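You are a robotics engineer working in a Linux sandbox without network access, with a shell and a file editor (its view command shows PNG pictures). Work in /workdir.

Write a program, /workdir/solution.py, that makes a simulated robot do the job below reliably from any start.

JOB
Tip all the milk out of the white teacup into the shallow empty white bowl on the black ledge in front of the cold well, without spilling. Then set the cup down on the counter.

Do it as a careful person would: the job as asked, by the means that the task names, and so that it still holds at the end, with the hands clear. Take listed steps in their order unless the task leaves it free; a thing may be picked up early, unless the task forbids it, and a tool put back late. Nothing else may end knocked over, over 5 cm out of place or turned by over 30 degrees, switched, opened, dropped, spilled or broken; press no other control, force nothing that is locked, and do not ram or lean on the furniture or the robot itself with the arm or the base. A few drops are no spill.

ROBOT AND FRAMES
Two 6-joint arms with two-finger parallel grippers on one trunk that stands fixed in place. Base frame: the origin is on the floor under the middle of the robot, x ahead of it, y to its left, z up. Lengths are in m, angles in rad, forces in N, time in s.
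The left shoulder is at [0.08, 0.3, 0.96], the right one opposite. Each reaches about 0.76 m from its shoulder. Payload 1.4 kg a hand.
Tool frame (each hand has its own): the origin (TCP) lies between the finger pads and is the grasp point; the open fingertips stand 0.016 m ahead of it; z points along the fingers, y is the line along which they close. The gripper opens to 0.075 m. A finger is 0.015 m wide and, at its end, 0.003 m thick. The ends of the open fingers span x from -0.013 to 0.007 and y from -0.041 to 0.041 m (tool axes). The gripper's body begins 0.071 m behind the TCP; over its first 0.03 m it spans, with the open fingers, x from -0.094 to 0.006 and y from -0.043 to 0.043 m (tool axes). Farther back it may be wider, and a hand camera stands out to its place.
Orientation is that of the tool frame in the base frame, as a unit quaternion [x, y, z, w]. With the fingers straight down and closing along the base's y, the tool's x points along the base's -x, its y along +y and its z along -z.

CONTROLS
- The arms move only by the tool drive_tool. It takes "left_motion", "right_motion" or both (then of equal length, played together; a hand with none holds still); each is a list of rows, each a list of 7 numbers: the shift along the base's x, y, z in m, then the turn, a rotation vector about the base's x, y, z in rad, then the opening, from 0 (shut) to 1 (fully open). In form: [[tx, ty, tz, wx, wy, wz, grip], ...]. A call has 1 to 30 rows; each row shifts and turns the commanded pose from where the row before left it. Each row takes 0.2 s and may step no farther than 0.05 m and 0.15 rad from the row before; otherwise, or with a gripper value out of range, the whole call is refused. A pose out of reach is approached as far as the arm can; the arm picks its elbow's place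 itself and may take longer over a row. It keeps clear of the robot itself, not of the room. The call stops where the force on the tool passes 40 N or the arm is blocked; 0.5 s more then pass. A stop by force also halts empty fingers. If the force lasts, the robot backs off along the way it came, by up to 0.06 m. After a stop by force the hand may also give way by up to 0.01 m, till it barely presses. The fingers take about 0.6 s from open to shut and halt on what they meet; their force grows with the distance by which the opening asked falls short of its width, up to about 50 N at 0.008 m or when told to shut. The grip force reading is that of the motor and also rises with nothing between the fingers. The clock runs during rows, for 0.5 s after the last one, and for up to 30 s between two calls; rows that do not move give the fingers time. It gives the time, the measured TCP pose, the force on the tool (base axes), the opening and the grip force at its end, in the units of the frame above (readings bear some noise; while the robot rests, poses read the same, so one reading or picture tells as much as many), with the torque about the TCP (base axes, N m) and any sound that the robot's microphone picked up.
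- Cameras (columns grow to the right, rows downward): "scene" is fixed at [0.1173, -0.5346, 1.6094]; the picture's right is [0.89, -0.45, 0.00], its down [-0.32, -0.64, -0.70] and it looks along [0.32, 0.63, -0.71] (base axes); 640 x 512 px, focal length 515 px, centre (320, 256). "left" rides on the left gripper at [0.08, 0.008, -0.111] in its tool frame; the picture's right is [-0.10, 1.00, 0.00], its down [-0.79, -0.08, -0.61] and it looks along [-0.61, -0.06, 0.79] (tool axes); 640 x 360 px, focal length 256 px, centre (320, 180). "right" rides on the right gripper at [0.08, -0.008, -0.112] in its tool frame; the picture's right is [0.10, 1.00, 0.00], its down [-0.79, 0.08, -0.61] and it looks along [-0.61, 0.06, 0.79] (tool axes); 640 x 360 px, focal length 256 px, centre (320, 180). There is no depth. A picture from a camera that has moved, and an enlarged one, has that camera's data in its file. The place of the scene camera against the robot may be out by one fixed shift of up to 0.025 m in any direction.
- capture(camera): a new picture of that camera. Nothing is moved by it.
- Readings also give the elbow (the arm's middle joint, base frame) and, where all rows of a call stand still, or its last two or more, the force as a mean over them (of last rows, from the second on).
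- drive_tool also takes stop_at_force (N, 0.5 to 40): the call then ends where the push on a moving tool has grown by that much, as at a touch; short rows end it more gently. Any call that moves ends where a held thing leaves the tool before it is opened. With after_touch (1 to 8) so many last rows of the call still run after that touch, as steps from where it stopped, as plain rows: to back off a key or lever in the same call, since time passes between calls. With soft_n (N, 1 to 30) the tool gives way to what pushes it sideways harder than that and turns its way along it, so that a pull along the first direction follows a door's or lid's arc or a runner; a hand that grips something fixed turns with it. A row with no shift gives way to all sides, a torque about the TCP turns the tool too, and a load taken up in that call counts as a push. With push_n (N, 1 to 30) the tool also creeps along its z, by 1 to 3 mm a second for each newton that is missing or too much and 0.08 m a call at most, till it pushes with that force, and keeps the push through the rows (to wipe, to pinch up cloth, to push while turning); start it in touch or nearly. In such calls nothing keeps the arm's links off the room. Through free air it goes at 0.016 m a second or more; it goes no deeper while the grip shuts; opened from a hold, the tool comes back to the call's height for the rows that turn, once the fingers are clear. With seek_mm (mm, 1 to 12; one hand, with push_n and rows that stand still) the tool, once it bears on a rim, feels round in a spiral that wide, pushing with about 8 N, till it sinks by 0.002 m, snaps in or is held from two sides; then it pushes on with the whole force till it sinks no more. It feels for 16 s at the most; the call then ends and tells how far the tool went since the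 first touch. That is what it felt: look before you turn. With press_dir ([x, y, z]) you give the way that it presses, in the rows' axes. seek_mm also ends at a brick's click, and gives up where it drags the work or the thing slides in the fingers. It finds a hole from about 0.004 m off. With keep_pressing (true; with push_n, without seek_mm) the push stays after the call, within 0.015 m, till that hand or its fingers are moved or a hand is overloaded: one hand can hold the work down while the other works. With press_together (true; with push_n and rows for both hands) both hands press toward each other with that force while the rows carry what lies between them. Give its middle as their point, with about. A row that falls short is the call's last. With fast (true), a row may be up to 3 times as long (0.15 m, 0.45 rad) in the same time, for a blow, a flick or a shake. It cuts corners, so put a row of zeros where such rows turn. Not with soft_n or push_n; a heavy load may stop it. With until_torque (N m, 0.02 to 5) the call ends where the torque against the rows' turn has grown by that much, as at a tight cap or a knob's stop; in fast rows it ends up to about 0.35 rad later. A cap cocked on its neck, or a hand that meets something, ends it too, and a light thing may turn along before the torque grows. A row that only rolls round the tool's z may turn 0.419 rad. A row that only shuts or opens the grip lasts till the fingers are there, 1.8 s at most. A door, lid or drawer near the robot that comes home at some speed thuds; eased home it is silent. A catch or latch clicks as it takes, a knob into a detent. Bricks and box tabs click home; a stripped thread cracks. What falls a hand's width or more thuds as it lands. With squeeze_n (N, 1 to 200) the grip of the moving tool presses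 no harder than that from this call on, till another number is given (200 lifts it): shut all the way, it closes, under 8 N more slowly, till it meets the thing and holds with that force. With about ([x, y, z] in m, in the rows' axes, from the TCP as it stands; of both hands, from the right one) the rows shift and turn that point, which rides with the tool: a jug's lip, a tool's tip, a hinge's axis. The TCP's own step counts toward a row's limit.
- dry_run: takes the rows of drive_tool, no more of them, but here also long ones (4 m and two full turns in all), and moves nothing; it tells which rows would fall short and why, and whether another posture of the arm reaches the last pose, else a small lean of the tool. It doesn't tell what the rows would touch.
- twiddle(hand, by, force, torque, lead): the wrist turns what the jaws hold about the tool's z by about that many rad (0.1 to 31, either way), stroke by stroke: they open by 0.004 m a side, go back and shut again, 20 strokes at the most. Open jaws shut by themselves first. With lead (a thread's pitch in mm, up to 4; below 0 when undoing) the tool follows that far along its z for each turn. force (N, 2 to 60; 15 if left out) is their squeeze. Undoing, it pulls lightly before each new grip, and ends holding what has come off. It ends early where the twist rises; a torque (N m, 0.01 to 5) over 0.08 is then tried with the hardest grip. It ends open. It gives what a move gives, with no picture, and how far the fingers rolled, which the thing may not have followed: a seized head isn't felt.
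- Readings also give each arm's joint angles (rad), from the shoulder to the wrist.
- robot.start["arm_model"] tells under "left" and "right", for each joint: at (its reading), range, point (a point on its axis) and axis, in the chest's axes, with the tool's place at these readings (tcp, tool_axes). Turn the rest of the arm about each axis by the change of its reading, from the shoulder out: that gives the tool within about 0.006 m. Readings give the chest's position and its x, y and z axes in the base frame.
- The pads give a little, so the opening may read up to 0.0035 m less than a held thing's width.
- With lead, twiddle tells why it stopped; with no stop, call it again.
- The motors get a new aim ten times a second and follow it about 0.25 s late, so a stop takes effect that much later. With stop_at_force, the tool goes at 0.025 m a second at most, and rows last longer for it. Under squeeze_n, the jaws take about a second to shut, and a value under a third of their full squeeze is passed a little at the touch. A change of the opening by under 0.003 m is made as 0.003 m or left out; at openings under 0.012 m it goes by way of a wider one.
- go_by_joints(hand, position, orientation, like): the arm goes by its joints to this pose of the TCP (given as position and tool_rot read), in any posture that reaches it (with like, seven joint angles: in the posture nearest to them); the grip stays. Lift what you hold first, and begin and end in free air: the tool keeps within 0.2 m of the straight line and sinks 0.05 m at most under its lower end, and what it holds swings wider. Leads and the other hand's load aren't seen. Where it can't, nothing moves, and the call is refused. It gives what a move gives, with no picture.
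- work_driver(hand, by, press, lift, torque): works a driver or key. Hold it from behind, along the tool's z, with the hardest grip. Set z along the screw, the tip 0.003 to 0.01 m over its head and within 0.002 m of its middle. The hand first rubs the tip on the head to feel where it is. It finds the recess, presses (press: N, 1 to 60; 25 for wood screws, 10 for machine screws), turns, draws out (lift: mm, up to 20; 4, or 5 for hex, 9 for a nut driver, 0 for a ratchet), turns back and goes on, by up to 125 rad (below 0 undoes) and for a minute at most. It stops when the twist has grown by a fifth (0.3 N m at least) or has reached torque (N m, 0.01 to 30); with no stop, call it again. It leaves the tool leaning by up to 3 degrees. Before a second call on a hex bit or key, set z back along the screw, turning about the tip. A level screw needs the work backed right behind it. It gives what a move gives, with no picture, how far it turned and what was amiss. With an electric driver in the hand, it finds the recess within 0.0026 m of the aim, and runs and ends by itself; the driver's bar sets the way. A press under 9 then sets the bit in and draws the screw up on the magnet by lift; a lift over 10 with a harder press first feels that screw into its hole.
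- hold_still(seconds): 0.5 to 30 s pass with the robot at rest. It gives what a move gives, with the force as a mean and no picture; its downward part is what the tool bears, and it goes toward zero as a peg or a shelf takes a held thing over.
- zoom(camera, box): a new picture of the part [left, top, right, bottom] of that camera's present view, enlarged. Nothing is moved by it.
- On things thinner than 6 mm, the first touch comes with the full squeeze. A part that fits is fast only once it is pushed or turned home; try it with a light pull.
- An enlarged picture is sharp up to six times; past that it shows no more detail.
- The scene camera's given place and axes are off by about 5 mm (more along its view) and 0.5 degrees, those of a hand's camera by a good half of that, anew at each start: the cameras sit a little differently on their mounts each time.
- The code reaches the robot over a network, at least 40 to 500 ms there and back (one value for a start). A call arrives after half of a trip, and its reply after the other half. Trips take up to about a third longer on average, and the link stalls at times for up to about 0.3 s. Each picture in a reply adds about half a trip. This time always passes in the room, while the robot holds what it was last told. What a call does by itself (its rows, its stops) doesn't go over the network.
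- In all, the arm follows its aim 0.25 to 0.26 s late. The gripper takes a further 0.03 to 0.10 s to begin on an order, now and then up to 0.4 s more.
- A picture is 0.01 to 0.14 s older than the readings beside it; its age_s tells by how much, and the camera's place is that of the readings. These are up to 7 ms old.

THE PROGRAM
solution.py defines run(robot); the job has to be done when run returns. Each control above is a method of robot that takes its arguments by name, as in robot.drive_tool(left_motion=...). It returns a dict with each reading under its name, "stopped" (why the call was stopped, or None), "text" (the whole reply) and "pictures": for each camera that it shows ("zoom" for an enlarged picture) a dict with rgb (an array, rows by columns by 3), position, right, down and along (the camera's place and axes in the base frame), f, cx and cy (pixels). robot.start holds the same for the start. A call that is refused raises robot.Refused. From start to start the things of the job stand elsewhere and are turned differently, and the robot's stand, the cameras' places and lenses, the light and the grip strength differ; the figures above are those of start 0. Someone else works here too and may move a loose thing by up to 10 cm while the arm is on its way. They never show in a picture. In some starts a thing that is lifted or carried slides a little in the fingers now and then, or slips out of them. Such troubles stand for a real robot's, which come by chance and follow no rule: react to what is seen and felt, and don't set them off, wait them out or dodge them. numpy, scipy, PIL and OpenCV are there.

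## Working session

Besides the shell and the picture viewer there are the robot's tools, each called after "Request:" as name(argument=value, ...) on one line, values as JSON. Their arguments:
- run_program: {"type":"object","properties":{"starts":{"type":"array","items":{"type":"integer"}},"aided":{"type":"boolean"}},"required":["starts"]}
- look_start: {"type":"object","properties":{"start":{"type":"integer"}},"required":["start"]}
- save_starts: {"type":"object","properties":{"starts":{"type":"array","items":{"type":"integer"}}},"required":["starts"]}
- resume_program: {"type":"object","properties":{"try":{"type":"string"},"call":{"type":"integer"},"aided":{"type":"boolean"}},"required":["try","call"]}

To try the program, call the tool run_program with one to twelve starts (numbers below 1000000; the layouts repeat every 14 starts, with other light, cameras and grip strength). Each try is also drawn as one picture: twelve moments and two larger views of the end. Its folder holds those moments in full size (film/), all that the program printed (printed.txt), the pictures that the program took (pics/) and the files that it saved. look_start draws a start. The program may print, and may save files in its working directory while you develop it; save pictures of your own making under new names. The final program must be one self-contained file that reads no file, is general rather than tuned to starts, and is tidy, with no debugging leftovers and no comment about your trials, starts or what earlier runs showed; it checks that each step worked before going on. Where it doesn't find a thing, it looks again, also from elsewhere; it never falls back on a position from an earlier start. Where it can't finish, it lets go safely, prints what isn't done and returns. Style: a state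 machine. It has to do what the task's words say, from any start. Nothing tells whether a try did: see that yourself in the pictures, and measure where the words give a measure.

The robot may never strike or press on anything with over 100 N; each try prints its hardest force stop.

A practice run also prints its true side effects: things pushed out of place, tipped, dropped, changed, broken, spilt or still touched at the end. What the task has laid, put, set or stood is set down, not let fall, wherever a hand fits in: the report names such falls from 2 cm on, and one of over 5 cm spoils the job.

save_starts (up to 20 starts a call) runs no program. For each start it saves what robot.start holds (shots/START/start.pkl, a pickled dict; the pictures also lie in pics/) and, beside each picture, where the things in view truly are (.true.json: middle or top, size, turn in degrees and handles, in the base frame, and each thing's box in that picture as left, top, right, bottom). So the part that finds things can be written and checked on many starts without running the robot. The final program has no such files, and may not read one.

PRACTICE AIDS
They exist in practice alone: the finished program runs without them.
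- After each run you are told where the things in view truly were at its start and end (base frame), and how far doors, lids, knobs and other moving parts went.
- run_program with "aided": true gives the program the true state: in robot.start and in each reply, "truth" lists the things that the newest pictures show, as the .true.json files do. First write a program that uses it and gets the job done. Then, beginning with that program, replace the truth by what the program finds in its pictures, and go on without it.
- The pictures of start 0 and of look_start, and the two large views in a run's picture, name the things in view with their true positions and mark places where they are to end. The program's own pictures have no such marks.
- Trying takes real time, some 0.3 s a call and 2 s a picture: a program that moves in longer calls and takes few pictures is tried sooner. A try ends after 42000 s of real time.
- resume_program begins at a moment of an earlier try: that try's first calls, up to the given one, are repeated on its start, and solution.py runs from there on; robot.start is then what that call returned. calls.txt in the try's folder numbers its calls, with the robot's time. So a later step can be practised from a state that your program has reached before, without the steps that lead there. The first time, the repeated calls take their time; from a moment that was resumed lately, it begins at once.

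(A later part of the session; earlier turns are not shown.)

```bash
cd /workdir && cat src/5_job.py; cat dev/build.sh dev/tail.py dev/hook_end.py dev/pour.py
```

```text
# ---------------------------------------------------------------- the job

WORK_AREA = np.array([0.55, 0.0, 0.955])
CARRY_HEIGHT = 0.075
SETBACKS = 5


class Job:
    """The state machine. Each state is a method that does one step, checks it and gives the next state."""

    def __init__(self, robot):
        self.robot = robot
        self.hand, self.helper = Arm(robot, "right", -1), Arm(robot, "left", 1)
        self.cup = self.bowl = self.hold = self.pour = None
        self.handle_hint = np.zeros(len(AROUND))
        self.lookouts, self.bowl_shift = [], np.zeros(3)
        self.tipped = self.poured = False
        self.standing = True
        self.setbacks = 0

    def run(self):
        state = self.survey
        visits = Counter()
        while state is not None:
            try:
                visits[state] += 1
                if visits[state] > 5:
                    raise Trouble("no progress")
                state = state()
            except (Trouble, self.robot.Refused) as trouble:
                print(f"Setback in {state.__name__}: {trouble}.")
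                visits.clear()
                state = self.recover()
        undone = [text for done, text in [(self.poured, "the milk is not all in the bowl"),
                                          (self.standing, "the cup is not seen standing on the counter")] if not done]
        print(f"Not done: {' and '.join(undone)}." if undone else "Done: the milk is in the bowl, the cup is set down.")

    def recover(self):
        """After a setback the cup is put down and let go, before another try or before giving up."""
        self.setbacks += 1
        if self.setbacks > SETBACKS + 3:
            return None
        if self.hand.holding:
            return self.right_cup if self.tipped else self.bring_back
        return self.release

    # States

    def survey(self):
        """Finds cup and bowl roughly."""
        cup = bowl = None
        for view, tilt in self.wide_views():
            if cup is None:
                cup = search(view, CUP, WORK_AREA, (0.2, 0.4, 0), tilt)
                if cup is not None:
                    self.handle_hint = handle_evidence(view, cup)
            if bowl is None:
                bowl = search(view, BOWL, WORK_AREA, (0.2, 0.4, 0), tilt)
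            if cup is not None and bowl is not None:
                self.cup, self.bowl = pose(turn(AROUND[self.handle_hint.argmax()] * UP), cup[:3, 3]), upright(bowl)
                return self.choose_hand
        print(f"The {'cup' if cup is None else 'bowl'} is not to be seen from anywhere.")
        return self.finish

    def choose_hand(self):
        """Gives the job to the arm that does it more easily; the other one keeps an eye on the bowl."""
        def cost(arm):
            across_bowl = arm.side * (self.bowl[1, 3] - self.cup[1, 3]) > 0
            return plan_grasp(arm.side, self.cup, self.bowl).cost + 4 * across_bowl
        self.hand.rest()
        self.hand, self.helper = sorted([self.hand, self.helper], key=cost)
        self.helper.stand_by(self.bowl[:3, 3])
        self.hand.grip = 1.0
        self.hand.rest()
        if not self.hand.calibrate():
            self.hand.glide([shifted(self.hand.tool, 0.08 * UP)], BRISK)
            self.hand.calibrate()
        return self.inspect

    def inspect(self):
        """Measures cup, handle and bowl with the working hand's camera, and plans the pinch."""
        self.hand.grip = AJAR
        for swing in (0, 0.3, -0.3):
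            self.hand.overlook(0.6 * self.cup[:3, 3] + 0.4 * self.bowl[:3, 3], swing)
            self.lookouts = [Lookout(look, self.bowl) for look in (self.helper.look, self.look_at_scene)]
            self.bowl_shift = np.zeros(3)
            view = self.hand.look()
            cup = search(view, CUP, self.cup[:3, 3], (0.1, 0.1, 0.025), 0.08)
            bowl = search(view, BOWL, self.bowl[:3, 3], (0.1, 0.1, 0.025), 0.08)
            if cup is not None and bowl is not None and distance(cup, bowl) > 0.11:
                break
        else:
            return self.survey
        evidence = handle_evidence(self.hand.look(view.box(cup[:3, 3] - 0.02 * UP, 0.14)), cup) + 0.3 * self.handle_hint
        correction = self.hand.level(cup[:3, 2] + bowl[:3, 2])
        self.cup = pose(turn(AROUND[evidence.argmax()] * UP), placed(correction, cup[:3, 3]))
        self.bowl = upright(correction @ bowl)
        self.standing = True
        if self.poured:
            return self.finish
        cost, self.hold = plan_grasp(self.hand.side, self.cup, self.bowl)
        if cost < UNFIT:
            return self.hover
        if plan_grasp(self.helper.side, self.cup, self.bowl).cost < UNFIT:
            return self.choose_hand
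        print("Neither arm reaches both the cup and the bowl.")
        return self.finish

    def hover(self):
        """Brings the fingers over the rim in two steps, following the cup by eye."""
        for back, height in [(0.06, 0.065), (0.0, 0.03)]:
            pinch = self.cup @ inv(self.hold)
            above = shifted(pinch, height * UP - back * toward(bearing(pinch[:3, 2])))
            self.hand.glide([shifted(above, 0.02 * UP), above], BRISK if back else STEADY)
            cup = self.sight_cup(0.4 * height)
            if cup is None or self.bowl_moved():
                return self.withdraw
            self.cup = upright(self.hand.level(cup[:3, 2]) @ cup)
        return self.straddle

    def straddle(self):
        """Lowers one finger inside and one outside the cup's wall."""
        self.hand.settle(self.cup @ inv(self.hold), 0.0015)
        cup = self.sight_cup(0.008)
        if cup is None:
            return self.withdraw
        self.cup = upright(cup)
        return self.pinch if distance(self.hand.tool, self.cup @ inv(self.hold)) < 0.004 else self.straddle

    def pinch(self):
        self.hand.set_grip(0.17)
        self.hand.set_grip(0, rows=3)
        if not 0.002 < self.hand.opening < 0.009:
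            raise Trouble("the fingers have not shut on the cup's wall")
        self.measure_hold()
        self.hand.level((self.hand.tool @ self.hold)[:3, 2])
        self.cup = self.hand.tool @ self.hold
        return self.lift

    def lift(self):
        """Lifts the cup a little, to see that the pinch bears it."""
        self.standing = False
        self.hand.glide([shifted(self.hand.tool, 0.045 * UP)], GENTLE)
        self.measure_hold()
        self.require_firm_hold()
        return self.carry

    def carry(self):
        """Takes the cup over the bowl and leans it, short of where milk flows."""
        self.bowl_moved()
        self.pour = plan_pour(self.hand.side, self.hold, self.bowl)
        if self.pour.cost > 3 * UNFIT:
            raise Trouble("the bowl is out of this arm's reach")
        self.hand.glide([self.aloft(self.hand.tool @ self.hold), *self.stages()[:2]], STEADY)
        return self.aim

    def aim(self):
        """Checks in one picture of both that the cup is where it should be over the bowl."""
        if self.bowl_moved():
            return self.carry
        if not self.measure_bowl():
            raise Trouble("the bowl is not seen under the cup")
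        self.require_firm_hold()
        if distance(self.hand.tool, self.stages()[1]) < 0.018:
            return self.tip
        self.hand.glide(self.stages()[1:2], GENTLE)
        return self.aim

    def tip(self):
        """Pours out most of the milk, and looks whether cup and bowl have stayed in place."""
        self.tipped = True
        self.hand.glide(self.stages()[2:6], POURING)
        if not self.measure_bowl() and self.bowl_moved():
            raise Trouble("the bowl has been moved")
        return self.drain

    def drain(self):
        """Turns the cup past level and waits for the last of the milk."""
        self.hand.glide(self.stages()[TILTS >= min(self.cup_tilt() + 5 * DEG, TILTS[-1])], STEADY)
        self.robot.hold_still(seconds=2.0)
        self.measure_hold()
        self.poured = self.cup_tilt() > 100 * DEG
        return self.right_cup if self.poured else self.drain

    def right_cup(self):
        """Turns the cup upright again over the bowl, where it may drip."""
        stages = pour_path(self.pour, self.hold, self.bowl, 0 * FREE)
        self.hand.glide(stages[TILTS <= self.cup_tilt()][::-1], BRISK if self.poured else STEADY)
        self.tipped = False
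        return self.bring_back

    def bring_back(self):
        """Takes the cup over a free place on the counter."""
        self.bowl_moved()
        self.cup = plan_rest(self.hand.side, self.hold, self.cup, self.bowl)
        self.hand.glide([self.aloft(self.hand.tool @ self.hold), self.aloft(self.cup)], STEADY)
        self.measure_hold()
        return self.bring_back if self.bowl_moved() else self.set_down

    def set_down(self):
        """Lowers the cup until the counter bears it: then the hand stops following its command."""
        rest = self.cup @ inv(self.hold)
        self.hand.glide([shifted(rest, 0.01 * UP)], STEADY)
        held_back = 0.0
        for _ in range(6):
            goal = shifted(rest, (self.hand.tool[2, 3] - 0.014 - rest[2, 3]) * UP)
            self.hand.glide([goal], GENTLE)
            held_back += self.hand.tool[2, 3] - goal[2, 3]
            if held_back > 0.012 and self.hand.tool[2, 3] < rest[2, 3] + 0.012:
                return self.release
        raise Trouble("the cup has not met the counter")

    def release(self):
        self.tipped = False
        self.hand.set_grip(AJAR, rows=2)
        if self.hand.opening < 0.02:
            raise Trouble("the fingers have not opened")
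        return self.withdraw

    def withdraw(self):
        """Takes the open hand up and back, and looks whether the cup stands."""
        above = shifted(self.hand.tool, np.clip(self.cup[2, 3] + 0.06 - self.hand.tool[2, 3], 0, 0.1) * UP)
        self.hand.glide([above, shifted(above, -0.05 * toward(bearing(above[:3, 2])))], STEADY)
        cup = self.sight_cup(0.03)
        self.standing = cup is not None and tilt_of(cup) < 8 * DEG and abs(cup[2, 3] - self.cup[2, 3]) < 0.02
        return self.finish if self.poured and self.standing or self.setbacks > SETBACKS else self.inspect

    def finish(self):
        self.hand.rest()
        self.helper.rest()

    # Looks and checks that the states share

    def look_at_scene(self, box=None):
        return take_view(self.robot, "scene", box)

    def wide_views(self):
        """Pictures of the work area from one place after another, each with how far its camera may lean."""
        yield self.look_at_scene(), 0.01
        for arm in (self.hand, self.helper):
            arm.stand_by(WORK_AREA)
        yield self.look_at_scene(), 0.01
        for arm in (self.hand, self.helper):
            for along in (0.15, 0, -0.15):
                arm.overlook(WORK_AREA + [0, along * arm.side, 0])
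                yield arm.look(), 0.08
            arm.stand_by(WORK_AREA)

    def sight_cup(self, span):
        return track(self.hand.look(), CUP, [self.cup], span, 0.04, HANDLE_ROOM)

    def bowl_moved(self):
        """Asks the lookouts whether someone has moved the bowl, and if so notes its new place."""
        for lookout in self.lookouts:
            shift = lookout.bowl_shift()
            if shift is not None:
                moved = np.linalg.norm(shift - self.bowl_shift) > 0.02
                if moved:
                    self.bowl, self.bowl_shift = shifted(self.bowl, shift - self.bowl_shift), shift
                return moved
        return False

    def measure_hold(self):
        """Measures how the cup sits in the fingers, where it may have slid or swung. Gives the picture."""
        if not self.hand.holding:
            raise Trouble("the cup has slipped out of the fingers")
        view = self.hand.look()
        guesses = [self.hand.tool @ pose(turn([0, swing, 0])) @ self.hold for swing in (0, -0.2, 0.2, -0.4, 0.4)]
        cup = track(view, CUP, guesses, 0.01, 0.05, HANDLE_ROOM)
        if cup is not None:
            self.hold = inv(self.hand.tool) @ cup
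        return view

    def require_firm_hold(self):
        if inv(self.hold)[2, 3] > 0.007:
            raise Trouble("the cup hangs at the very tips of the fingers")

    def measure_bowl(self):
        """Measures the hold and the bowl in one picture; tells whether the bowl was seen."""
        view = self.measure_hold()
        for part in (*CUP.parts, HANDLE):
            view.hide(placed(self.hand.tool @ self.hold, part + 0.1 * (part - part.mean(0))))
        bowl = track(view, BOWL, [self.bowl], 0.03, 0.02)
        if bowl is not None:
            self.bowl = upright(bowl)
        return bowl is not None

    def cup_tilt(self):
        return tilt_of(self.hand.tool @ self.hold)

    def stages(self):
        return pour_path(self.pour, self.hold, self.bowl)

    def aloft(self, cup):
        """The tool's pose that holds the cup upright over this place, high enough to pass over the bowl."""
        return shifted(upright(cup), (self.cup[2, 3] + CARRY_HEIGHT - cup[2, 3]) * UP) @ inv(self.hold)


def run(robot):
    Job(robot).run()
#!/bin/bash
# build.sh            -> final
# build.sh STOP [extra.py] -> with harness
cd /workdir; cat src/*.py > solution.py
if [ -n "$1" ]; then echo -e "\nSTOP='$1'" >> solution.py; cat dev/tail.py >> solution.py; shift; for f in "$@"; do cat $f >> solution.py; done; fi
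python3 -c "import ast;ast.parse(open('/workdir/solution.py').read())" && wc -l solution.py


# ---- development harness
import pickle, time as _time, traceback
_LOG=[]; _FITS=[]; _NOW={'state':'start'}
class _Proxy:
    def __init__(s,r): s._r=r; s.start=r.start; s.Refused=r.Refused; _LOG.append(('start','start',{},r.start))
    def __getattr__(s,n):
        def f(**kw):
            rep=getattr(s._r,n)(**kw); _LOG.append((_NOW['state'],n,kw,rep))
            if 'time_s' in rep: _NOW['t']=rep['time_s']
            ex=[l[:160] for l in rep['text'].split('\n') if any(w in l for w in('reach','sound','heard','slid','slip','left the'))]
            if ex: print('  !',len(_LOG)-1,_NOW['state'],ex)
            return rep
        return f
_vi=View.__init__
def _vinit(s,p):
    _vi(s,p); s.idx=len(_LOG)-1
View.__init__=_vinit
def _spy(fn):
    def g(view,ves,*a):
        t=_time.process_time(); r=fn(view,ves,*a)
        _FITS.append(dict(kind=fn.__name__,state=_NOW['state'],idx=view.idx,frame=view.frame,hidden=np.packbits(view.hidden),ves='cup' if ves is CUP else 'bowl',args=a,res=r,tool=_NOW['job'].hand.tool,dt=_time.process_time()-t))
        return r
    return g
search=_spy(search); track=_spy(track)
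_STATES=[]
def _wrap(name):
    fn=getattr(Job,name)
    def g(self):
        _NOW['state']=name; _NOW['job']=self
        _STATES.append((name,len(_LOG)-1,_NOW.get('t',0),dict(cup=self.cup,bowl=self.bowl,hold=self.hold,pour=self.pour and tuple(self.pour),hand=self.hand.name,tool=self.hand.tool,skew=self.hand.skew,shift=self.hand.camera_shift,camera=self.hand.camera)))
        if name==STOP:
            self.hand.glide([shifted(self.hand.tool,0.05*UP)],BRISK); return self.finish
        r=HOOK(self,name) if 'HOOK' in globals() else None
        return r or fn(self)
    g.__name__=name; setattr(Job,name,g)
for _n in 'survey choose_hand inspect hover straddle pinch lift carry aim tip drain right_cup bring_back set_down release withdraw finish'.split(): _wrap(_n)
_run=run
def run(robot):
    try: _run(_Proxy(robot))
    except Exception: print(traceback.format_exc()[-900:])
    finally:
        print(' '.join(f'{n[:4]}{i}' for n,i,t,_ in _STATES))
        pickle.dump((_LOG,_FITS,_STATES),open('log.pkl','wb'))
def HOOK(job,name):
    if name=='finish' and job.poured:
        h=job.hand; h.overlook(0.5*job.cup[:3,3]+0.5*job.bowl[:3,3]+[0.02,0,0.04]); v=h.look(); h.look(v.box(job.cup[:3,3]-0.02*UP,0.1)); h.look(v.box(job.bowl[:3,3]-0.03*UP,0.2))
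        h.rest(); v=job.look_at_scene(); job.look_at_scene(v.box(0.5*job.cup[:3,3]+0.5*job.bowl[:3,3]-0.03*UP,0.22))
from t import *
d=os.path.basename(sys.argv[1]); L,F,S=load(d); lo=int(sys.argv[2]) if len(sys.argv)>2 else [s[1] for s in S if s[0]=='pinch'][0]; hi=int(sys.argv[3]) if len(sys.argv)>3 else 999
h=S[-1][3]['hand']; side=1 if h=='left' else -1
rd=lambda r: pose(Rotation.from_quat(r[h+'_tool_rot']).as_matrix(),r[h+'_position'])
I=lambda v: np.rint(v).astype(int)
prev=None
for i,(st,n,kw,rep) in enumerate(L):
    if n=='drive_tool' and h+'_motion' in kw and lo<=i<=hi:
        rows=np.array(kw[h+'_motion']); C=prev.copy()
        for r in rows: C=pose(turn(r[3:6])@C[:3,:3],C[:3,3]+r[:3])
        T=rd(rep); tf=trueframes(rep.get('truth'))
        print(i,st[:5],rep['time_s'],'n',len(rows),'miss',I((T[:3,3]-C[:3,3])*1e3),I(turn_between(C,T)/DEG),'str %.1f'%strain(side,T),'op %.1f'%(rep[h+'_opening']*1e3),'F',I(np.array(rep[h+'_wrist_force'])),*(['cup',I(np.array(tf['centre'])*1e3),tf['tilt']] if 'cup' in tf else []),*(['bowl',I(tf['bowl'][:3,3]*1e3)] if 'bowl' in tf else []))
    if h+'_position' in rep: prev=rd(rep)
    for f in F:
        if f['idx']==i and lo<=i<=hi:
            T=f['res']; o=['   ',i,cam(L,i)[0],f['ves']]
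            if T is None: o+=['NONE']
            else:
                _,ag,vis=refine(fitview(L,f),VES[f['ves']],T,0.01); tf=truth_at(L,i)
                if f['ves']=='cup': H=inv(f['tool'])@T; o+=['hold',H[:3,3]*1e3,'axis',np.arcsin(H[:3,2])/DEG,'tilt %.0f'%(tilt_of(T)/DEG),'depth %.1f'%(inv(H)[2,3]*1e3)]
                else: o+=[I((T[:3,3]-(tf['bowl'][:3,3] if 'bowl' in tf else 0))*1e3),T[:2,2]/DEG]
                o+=['a%.2f v%.2f'%(ag,vis)]
            print(*o)
ims=fitsheet(d,lambda L,f:cam(L,f['idx'])==h and lo<=f['idx']<=hi)
ims+=[(gam(pic(L,i)['rgb'])[::(1 if cam(L,i)=='scene' else -1),::(1 if cam(L,i)=='scene' else -1)],'end') for i in range(len(L)) if L[i][0]=='finish' and L[i][1]=='zoom' and i<=hi]
sheet(ims[:12],3,'/tmp/s.png',560,315)
```

```bash
cd /workdir && ls runs && cat dev/t.py && python3 dev/pour.py 010_start38 23 75
```

```text
002_start0
002_start11
002_start12
002_start2
002_start4
002_start7
003_start12
004_start0
004_start4
004_start9
005_start0
006_start0
007_start0
008_start20
008_start21
009_start22
009_start23
009_start24
009_start25
009_start26
009_start27
009_start28
009_start29
009_start30
009_start31
010_start32
010_start38
import sys,glob,pickle,json,time,os
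for f in sorted(glob.glob('/workdir/src/*.py')): exec(compile(open(f).read(),f,'exec'))
np.set_printoptions(precision=1,suppress=True,linewidth=220)
def trueframes(things):
    out={}
    for t in things or []:
        if t['name']=='teacup':
            a=np.radians(t['yaw']); c=np.array(t['centre'])-0.013*toward(a); c[2]=t['foot_top_z'][1]; out['cup']=pose(turn(UP*a),c); out['yaw']=a; out['tilt']=t['tilt']; out['centre']=t['centre']
        if t['name']=='spare bowl':
            c=np.array(t['centre']); c[2]=t['foot_top_z'][1]; out['bowl']=pose(np.eye(3),c)
    return out
def draw(im,view,ves,T,col=(0,255,0)):
    _,px,n=ves.outline(view,T,60)
    for p in px[view.shows(px)]: cv2.circle(im,tuple(np.rint(p*16).astype(int).tolist()),20,col,-1,cv2.LINE_AA,4)
def sheet(ims,cols,out,w=640,h=360):
    rows=(len(ims)+cols-1)//cols; S=np.zeros((rows*h,cols*w,3),np.uint8)
    for i,im in enumerate(ims):
        lab=None
        if isinstance(im,tuple): im,lab=im
        k=min(w/im.shape[1],h/im.shape[0]); m=np.ascontiguousarray(cv2.resize(im,None,fx=k,fy=k,interpolation=cv2.INTER_AREA)[:h,:w])
        if lab: cv2.putText(m,lab,(3,14),0,0.5,(255,255,0))
        S[i//cols*h:i//cols*h+m.shape[0],i%cols*w:i%cols*w+m.shape[1]]=m
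    cv2.imwrite(out,S[...,::-1])
gam=lambda x:(255*(x/255)**0.7).astype('u1')
def load(d): return pickle.load(open(f'/workdir/runs/{d}/log.pkl','rb'))
def pic(L,i): return list(L[i][3]['pictures'].values())[0]
def cam(L,i): return L[i][2].get('camera')
def fitview(L,f):
    V=View(pic(L,f['idx'])); V.frame=f['frame']; V.hidden=np.unpackbits(f['hidden'])[:V.hidden.size].reshape(V.hidden.shape).copy(); return V
def truth_at(L,i):
    out={}
    for k in range(i+1): out.update(trueframes(L[k][3].get('truth')))
    return out
VES={'cup':CUP,'bowl':BOWL}
def fitsheet(d,keep=lambda L,f:True):
    L,F,S=load(d); ims={}
    for f in F:
        if not keep(L,f): continue
        V=fitview(L,f)
        im=ims.setdefault(f['idx'],[gam(V.rgb),f"{d[4:]} {f['idx']} {f['state']}",V])[0]
        if f['res'] is not None: draw(im,V,VES[f['ves']],f['res'])
        elif f['kind']=='track': draw(im,V,VES[f['ves']],f['args'][0][0],(255,0,0))
    return [(im[::-1,::-1] if cam(L,i)!='scene' else im,lab) for i,(im,lab,V) in ims.items()]
    23 r cup hold [ 2.2 40.8  3.1] axis [-58.9   6.  -30.4] tilt 2 depth -0.8 a0.83 v0.92
24 pinch 36.5 n 1 miss [0 0 0] [0 0 0] str 0.0 op 12.5 F [-2 -1  0] cup [596 -66 925] 0 bowl [636 107 943]
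25 pinch 38.0 n 3 miss [0 1 1] [0 0 0] str 0.0 op 5.5 F [ 0 -1  1] cup [602 -63 925] 1 bowl [636 107 943]
    26 r cup hold [ 0.4 41.1  6.4] axis [-58.9   6.3 -30.3] tilt 3 depth -1.0 a0.86 v0.88
27 lift 40.9 n 8 miss [ -8  -4 -33] [-2  4  0] str 0.0 op 5.4 F [-3 -1 -5] cup [592 -69 934] 6 bowl [636 107 943]
    28 r cup hold [ 1.  41.2  7.6] axis [-58.4   7.5 -30.4] tilt 5 depth -0.7 a0.89 v0.88
    29 l bowl [ -5  15 -20] [-1.  -4.8] a0.93 v1.00
30 carry 46.4 n 18 miss [ 1 -1  4] [-1  0  1] str 1.0 op 5.3 F [ 5  1 -1] cup [638  73 986] 15 bowl [636 107 943]
    31 l bowl [ -4  15 -20] [-1.  -4.8] a0.89 v1.00
    32 r cup hold [ 1.  40.8  6.4] axis [-57.5   7.5 -31.4] tilt 15 depth -1.1 a0.82 v0.88
    32 r bowl NONE
    33 l bowl [ -5  15 -20] [-1.  -4.8] a0.88 v1.00
34 bring 51.7 n 15 miss [ 3  3 -9] [ 0  1 -2] str 0.1 op 5.3 F [ 6  2 -1] cup [604 -57 990] 2 bowl [636 107 943]
    35 r cup hold [ 1.  41.2  7.2] axis [-57.9   7.8 -30.9] tilt 1 depth -1.1 a0.93 v0.88
    36 l bowl [ -5  15 -20] [-1.  -4.8] a0.93 v1.00
37 set_d 54.7 n 6 miss [-3 -1  5] [0 0 0] str 0.0 op 5.3 F [ 6  2 -1] cup [598 -62 938] 1 bowl [636 107 943]
38 set_d 56.3 n 4 miss [-1  0 10] [ 1 -1  0] str 0.0 op 5.3 F [2 1 0] cup [600 -61 934] 1 bowl [636 107 943]
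39 set_d 57.9 n 4 miss [0 0 5] [ 0 -1  0] str 0.0 op 5.3 F [1 1 0] cup [601 -62 925] 1 bowl [636 107 943]
40 relea 59.2 n 2 miss [4 2 6] [ 1 -2  0] str 0.0 op 30.4 F [-2  0  0] cup [601 -62 925] 0 bowl [636 107 943]
41 withd 61.8 n 9 miss [5 3 2] [1 0 0] str 0.0 op 30.4 F [6 1 2] cup [601 -62 925] 0 bowl [636 107 943]
    42 r cup hold [37.8 33.  72.6] axis [-60.6   7.5 -28.3] tilt 0 depth 63.0 a0.89 v0.54
43 inspe 64.6 n 7 miss [-1 -3  8] [ 1 -1  1] str 0.2 op 30.4 F [-5 -4 -5] cup [601 -62 925] 0 bowl [636 107 943]
    45 l bowl [ -4  14 -20] [-1.1 -4.8] a0.97 v1.00
    45 l bowl [ 29 -33 -40] [-3. -3.] a0.87 v1.00
    45 l bowl [ 12   0 -27] [-1.2 -4. ] a0.97 v1.00
    45 l bowl [ 54 -69 -55] [-3.1 -1.4] a0.57 v1.00
    45 l bowl [28 84 84] [2.1 0.2] a0.63 v1.00
    45 l bowl [ -4  14 -20] [-1.1 -4.8] a0.97 v1.00
    47 s bowl [-4  5  4] [ 0.3 -0.3] a1.00 v1.00
    47 s bowl [-4  4  3] [ 0.3 -0.2] a1.00 v1.00
    47 s bowl [ 174 -167 -115] [-3.7  1.8] a0.71 v1.00
    47 s bowl [-4  4  3] [ 0.3 -0.2] a1.00 v1.00
    47 s bowl NONE
    47 s bowl [-4  4  3] [ 0.3 -0.2] a1.00 v1.00
    48 r cup hold [-49.5 -58.2 194.4] axis [-33.    2.  -56.9] tilt 3 depth 137.9 a0.87 v1.00
    48 r cup hold [-49.4 -58.3 194.2] axis [-32.9   1.7 -57.1] tilt 3 depth 137.9 a0.88 v1.00
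    48 r cup hold [-49.5 -58.2 194.3] axis [-33.    2.  -56.9] tilt 3 depth 137.9 a0.87 v1.00
    48 r cup NONE
    48 r cup NONE
    48 r cup hold [-49.5 -58.2 194.4] axis [-33.    2.  -56.9] tilt 3 depth 137.9 a0.87 v1.00
    48 r bowl [ 9 -4 -1] [0.3 0.4] a0.88 v0.89
    48 r bowl [ 9 -3 -1] [0.3 0.4] a0.88 v0.89
    48 r bowl [ -4 -18  12] [-3.1  1.5] a0.72 v0.89
    48 r bowl [214  37  14] [-4.5  1. ] a0.57 v0.66
    48 r bowl [ 45  17 -20] [-1.3 -0.7] a0.82 v0.90
    48 r bowl [ 9 -4 -1] [0.3 0.4] a0.88 v0.89
50 hover 73.0 n 8 miss [-1  2  4] [0 0 0] str 0.0 op 30.4 F [0 0 3] cup [601 -62 925] 0 bowl [636 107 943]
    51 r cup hold [27.5 39.4 91.8] axis [-60.8   6.1 -28.4] tilt 1 depth 63.5 a0.84 v0.61
    52 l bowl [ -4  15 -20] [-1.  -4.8] a0.96 v1.00
53 hover 76.3 n 8 miss [ 1 -2  4] [0 0 1] str 0.0 op 30.4 F [ 1 -1  2] cup [601 -62 925] 0 bowl [636 107 943]
    54 r cup hold [28.4 43.6 20.2] axis [-62.5   5.8 -26.8] tilt 1 depth 29.8 a0.93 v0.61
    55 l bowl [ -5  15 -20] [-1.  -4.8] a0.96 v1.00
56 strad 79.3 n 6 miss [ 1  0 -1] [0 0 0] str 0.0 op 30.4 F [ 1 -1  2] cup [601 -62 925] 0 bowl [636 107 943]
    57 r cup hold [ 1.  42.6  4.8] axis [-62.1   6.  -27.1] tilt 1 depth -1.4 a0.90 v0.92
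58 pinch 81.0 n 1 miss [0 0 0] [0 0 0] str 0.0 op 12.4 F [-1  0  1] cup [601 -62 925] 0 bowl [636 107 943]
59 pinch 82.6 n 3 miss [ 0  0 -1] [0 0 0] str 0.0 op 5.3 F [-4 -1  0] cup [602 -63 925] 1 bowl [636 107 943]
    60 r cup hold [-0.4 40.1  3.4] axis [-61.8   4.2 -27.8] tilt 2 depth -1.7 a0.89 v0.86
61 lift 85.5 n 8 miss [ -8  -3 -35] [-2  5  0] str 0.0 op 5.3 F [-4 -2 -5] cup [592 -66 934] 5 bowl [636 107 943]
    62 r cup hold [-0.1 40.3  4.1] axis [-61.6   5.  -27.8] tilt 5 depth -1.7 a0.91 v0.86
    63 l bowl [ -5  15 -20] [-1.  -4.8] a0.96 v1.00
64 carry 90.7 n 17 miss [-2 -2 -2] [-3  1  1] str 0.8 op 5.2 F [-11  -9  -5] cup [637  72 981] 14 bowl [636 107 943]
    65 l bowl [ -5  15 -20] [-1.  -4.9] a0.90 v1.00
    66 r cup hold [ 0.1 40.1  3.3] axis [-60.8   5.3 -28.6] tilt 15 depth -2.1 a0.85 v0.86
    66 r bowl [16 33 -9] [-1.6 -0.5] a0.79 v0.44
67 aim 94.2 n 8 miss [2 0 1] [ 0 -1  0] str 1.2 op 5.2 F [ 3  1 -2] cup [654 112 978] 13 bowl [636 107 943]
    68 l bowl [ -5  15 -20] [-1.  -4.9] a0.92 v1.00
    69 r cup hold [ 0.  40.6  4.6] axis [-61.7   5.4 -27.7] tilt 14 depth -1.6 a0.83 v0.87
    69 r bowl NONE
    70 l bowl [ -5  15 -20] [-1.  -4.8] a0.91 v1.00
71 bring 97.3 n 17 miss [ 31 178  -9] [ -7 -10 -20] str 1.2 op 5.2 F [ 0  0 -2] cup [651 115 980] 11 bowl [636 107 943]
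    72 l bowl [ -5  15 -20] [-1.1 -4.8] a0.91 v1.00
73 bring 102.0 n 17 miss [ -3  -1 -12] [-1 -4 -2] str 0.0 op 5.2 F [ 7  2 -1] cup [602 -61 984] 3 bowl [635 104 943]
    74 r cup hold [-0.3 40.7  4.7] axis [-61.4   5.3 -28. ] tilt 5 depth -1.8 a0.76 v0.87
    75 l bowl [ -4  15 -20] [-1.  -4.9] a0.93 v1.00
```

View /tmp/s.png

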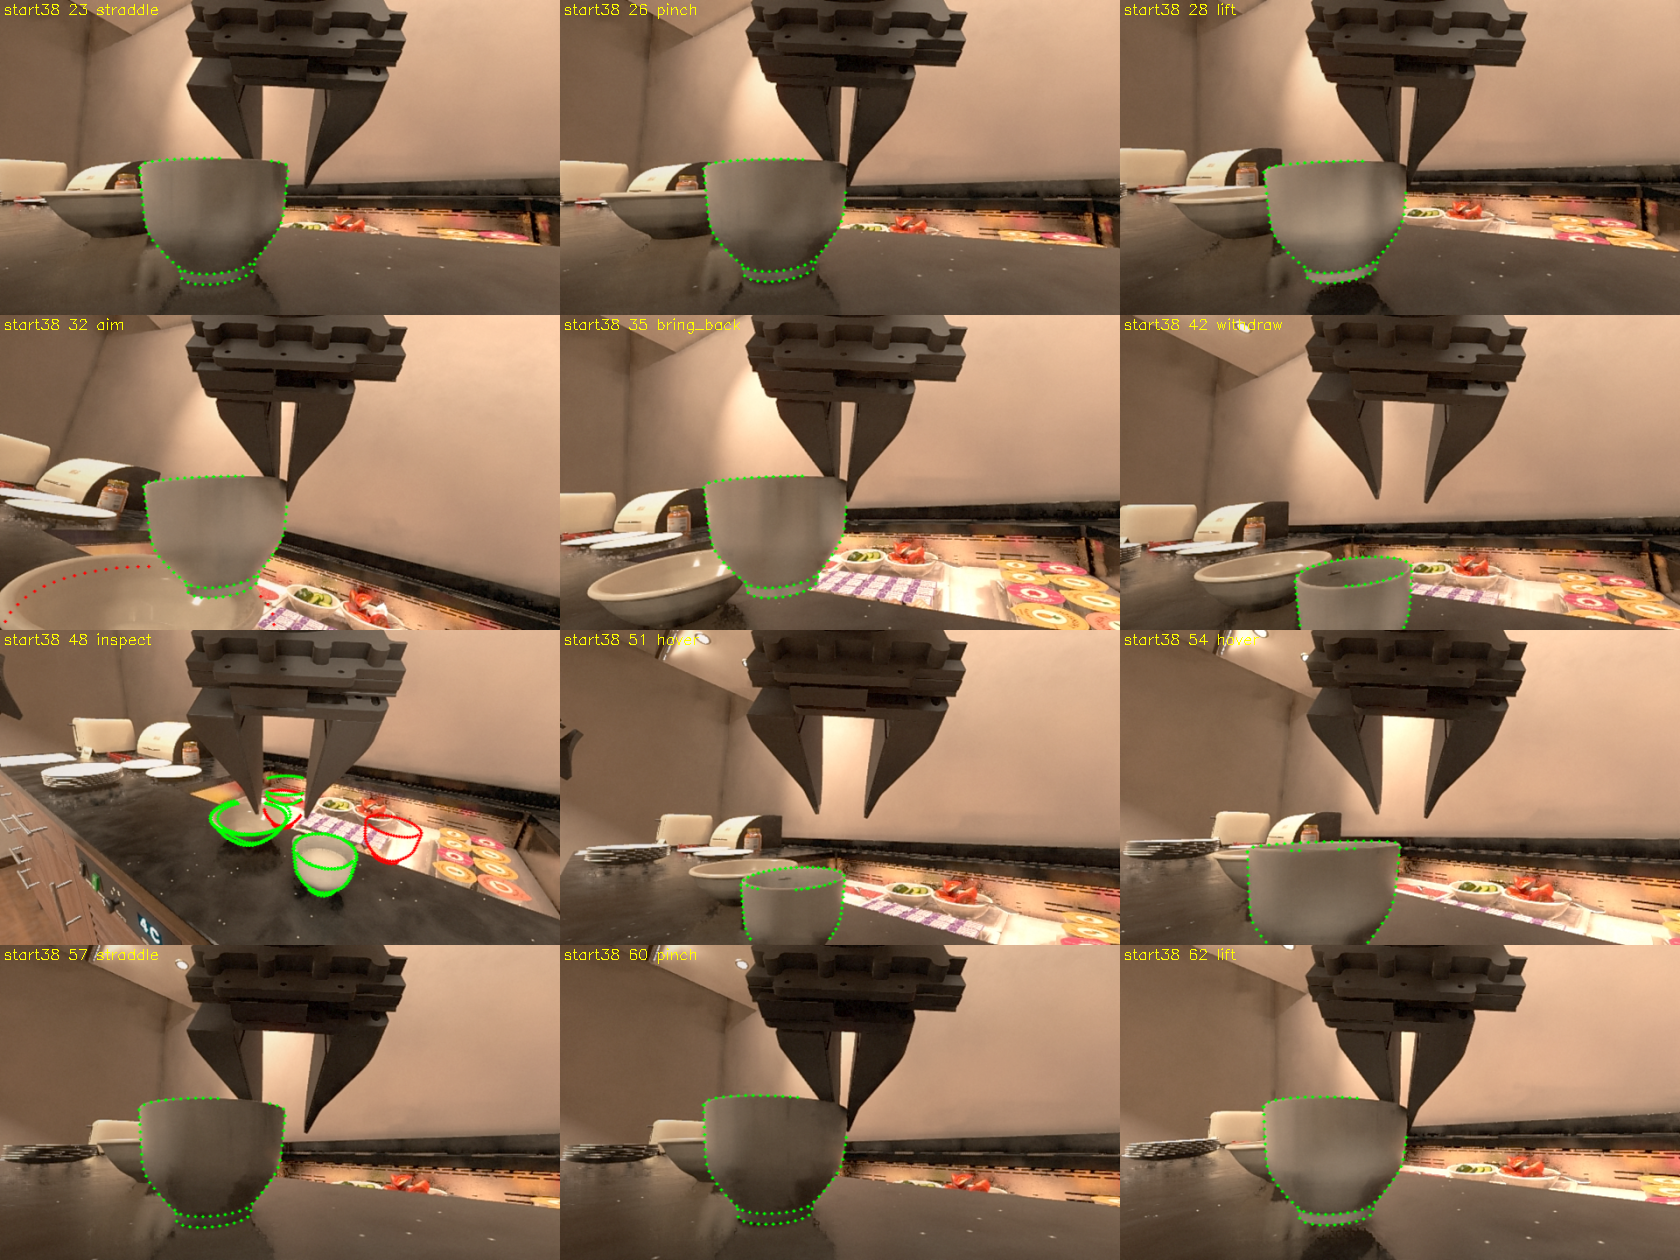

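```bash
cd /workdir && python3 dev/pour.py 010_start38 64 71 >/dev/null; cp /tmp/s.png /tmp/s1.png; python3 dev/pour.py 010_start38 98 133; python3 -c "
import cv2,numpy as np
cv2.imwrite('/tmp/s.png',np.vstack([cv2.imread('/tmp/s1.png'),cv2.imread('/tmp/s.png')]))"
```

```text
    98 r cup hold [ 1.9 41.   3.8] axis [-58.9   5.2 -30.5] tilt 3 depth -0.1 a0.83 v0.93
99 pinch 133.7 n 1 miss [0 0 0] [0 0 0] str 0.0 op 13.2 F [-5 -1 -1] cup [609 -59 925] 0 bowl [635 104 943]
100 pinch 135.3 n 3 miss [ 0 -1  0] [0 0 0] str 0.0 op 5.3 F [-6 -1  0] cup [611 -58 925] 1 bowl [635 104 943]
    101 r cup hold [-0.7 41.5  5. ] axis [-59.5   4.  -30.1] tilt 3 depth -1.0 a0.89 v0.88
102 lift 138.2 n 8 miss [ -8  -2 -29] [-1  4  0] str 0.0 op 5.2 F [-10  -3  -6] cup [601 -62 938] 5 bowl [635 104 943]
    103 r cup hold [ 0.5 41.4  6. ] axis [-59.    5.8 -30.4] tilt 4 depth -0.7 a0.95 v0.88
    104 l bowl [ -8  20 -17] [-1.8 -3.9] a0.92 v1.00
105 carry 143.5 n 17 miss [ 0 -2 -2] [-2  1  1] str 1.0 op 5.0 F [-14 -10  -8] cup [633  75 981] 14 bowl [635 104 943]
    106 l bowl [ -7  19 -18] [-1.7 -4.2] a0.79 v1.00
    107 r cup hold [ 0.7 41.   4.7] axis [-58.    6.1 -31.3] tilt 14 depth -1.3 a0.87 v0.88
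    107 r bowl [3 3 4] [-0.6  0.2] a0.91 v0.32
108 tip 150.6 n 26 miss [ 9  5 15] [-1 -1  4] str 0.2 op 5.0 F [-2 -2  0] cup [660  93 999] 74 bowl [635 104 943]
    109 r cup hold [ 0.5 41.7  6.2] axis [-59.2   6.  -30.1] tilt 74 depth -0.8 a0.86 v0.88
    109 r bowl [8 9 3] [-0.5  0.9] a0.89 v0.30
110 drain 154.2 n 11 miss [ 2  2 -1] [0 1 1] str 0.3 op 4.9 F [ 0  0 -1] cup [ 648  106 1023] 109 bowl [635 104 943]
    112 r cup hold [ 0.4 41.8  6. ] axis [-58.9   6.4 -30.3] tilt 110 depth -1.3 a0.93 v0.88
113 right 162.3 n 20 miss [ -6  -1 -11] [-4  2 -3] str 1.1 op 4.9 F [15 10  2] cup [623  68 973] 5 bowl [636 103 943]
    114 l bowl [ -8  20 -17] [-1.6 -4.3] a0.78 v1.00
115 bring 166.0 n 12 miss [0 0 0] [ 1  1 -1] str 0.3 op 4.9 F [9 2 1] cup [611 -55 999] 3 bowl [636 103 943]
    116 r cup hold [ 0.6 41.4  5.6] axis [-58.5   6.1 -30.7] tilt 2 depth -1.0 a0.93 v0.88
    117 l bowl [ -4  14 -21] [-1.2 -4.7] a0.92 v1.00
118 set_d 169.2 n 7 miss [-3 -1  9] [1 0 0] str 0.0 op 4.9 F [ 2  0 -1] cup [609 -59 943] 1 bowl [636 103 943]
119 set_d 170.7 n 4 miss [ 0 -1 11] [ 0 -1  0] str 0.0 op 4.9 F [-2  0  0] cup [612 -59 940] 0 bowl [636 103 943]
120 set_d 172.3 n 4 miss [ 0  0 -1] [0 0 0] str 0.0 op 4.9 F [-2 -1  0] cup [612 -59 925] 1 bowl [636 103 943]
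121 set_d 173.9 n 4 miss [ 5  1 13] [ 1 -2  0] str 0.0 op 4.9 F [1 0 4] cup [617 -57 925] 1 bowl [636 103 943]
122 relea 175.3 n 2 miss [1 1 1] [0 0 0] str 0.0 op 29.9 F [2 1 3] cup [618 -56 925] 0 bowl [636 103 943]
123 withd 177.8 n 9 miss [  0   4 -15] [0 2 0] str 0.0 op 29.9 F [6 2 1] cup [618 -56 925] 0 bowl [636 103 943]
    124 r cup hold [15.4 32.6 71.5] axis [-56.6   8.2 -32.2] tilt 3 depth 46.2 a0.84 v0.80
125 finis 180.8 n 8 miss [ 0 -3  8] [ 1 -2  1] str 0.8 op 29.9 F [-7 -6 -9] cup [618 -56 925] 0 bowl [636 103 943]
129 finis 184.8 n 10 miss [ 0  3 -2] [0 1 0] str 0.0 op 29.9 F [1 1 0] cup [618 -56 925] 0 bowl [636 103 943]
132 finis 187.0 n 3 miss [ 0 -1 -1] [0 0 0] str 0.0 op 29.9 F [4 0 2] cup [618 -56 925] 0 bowl [636 103 943]
```

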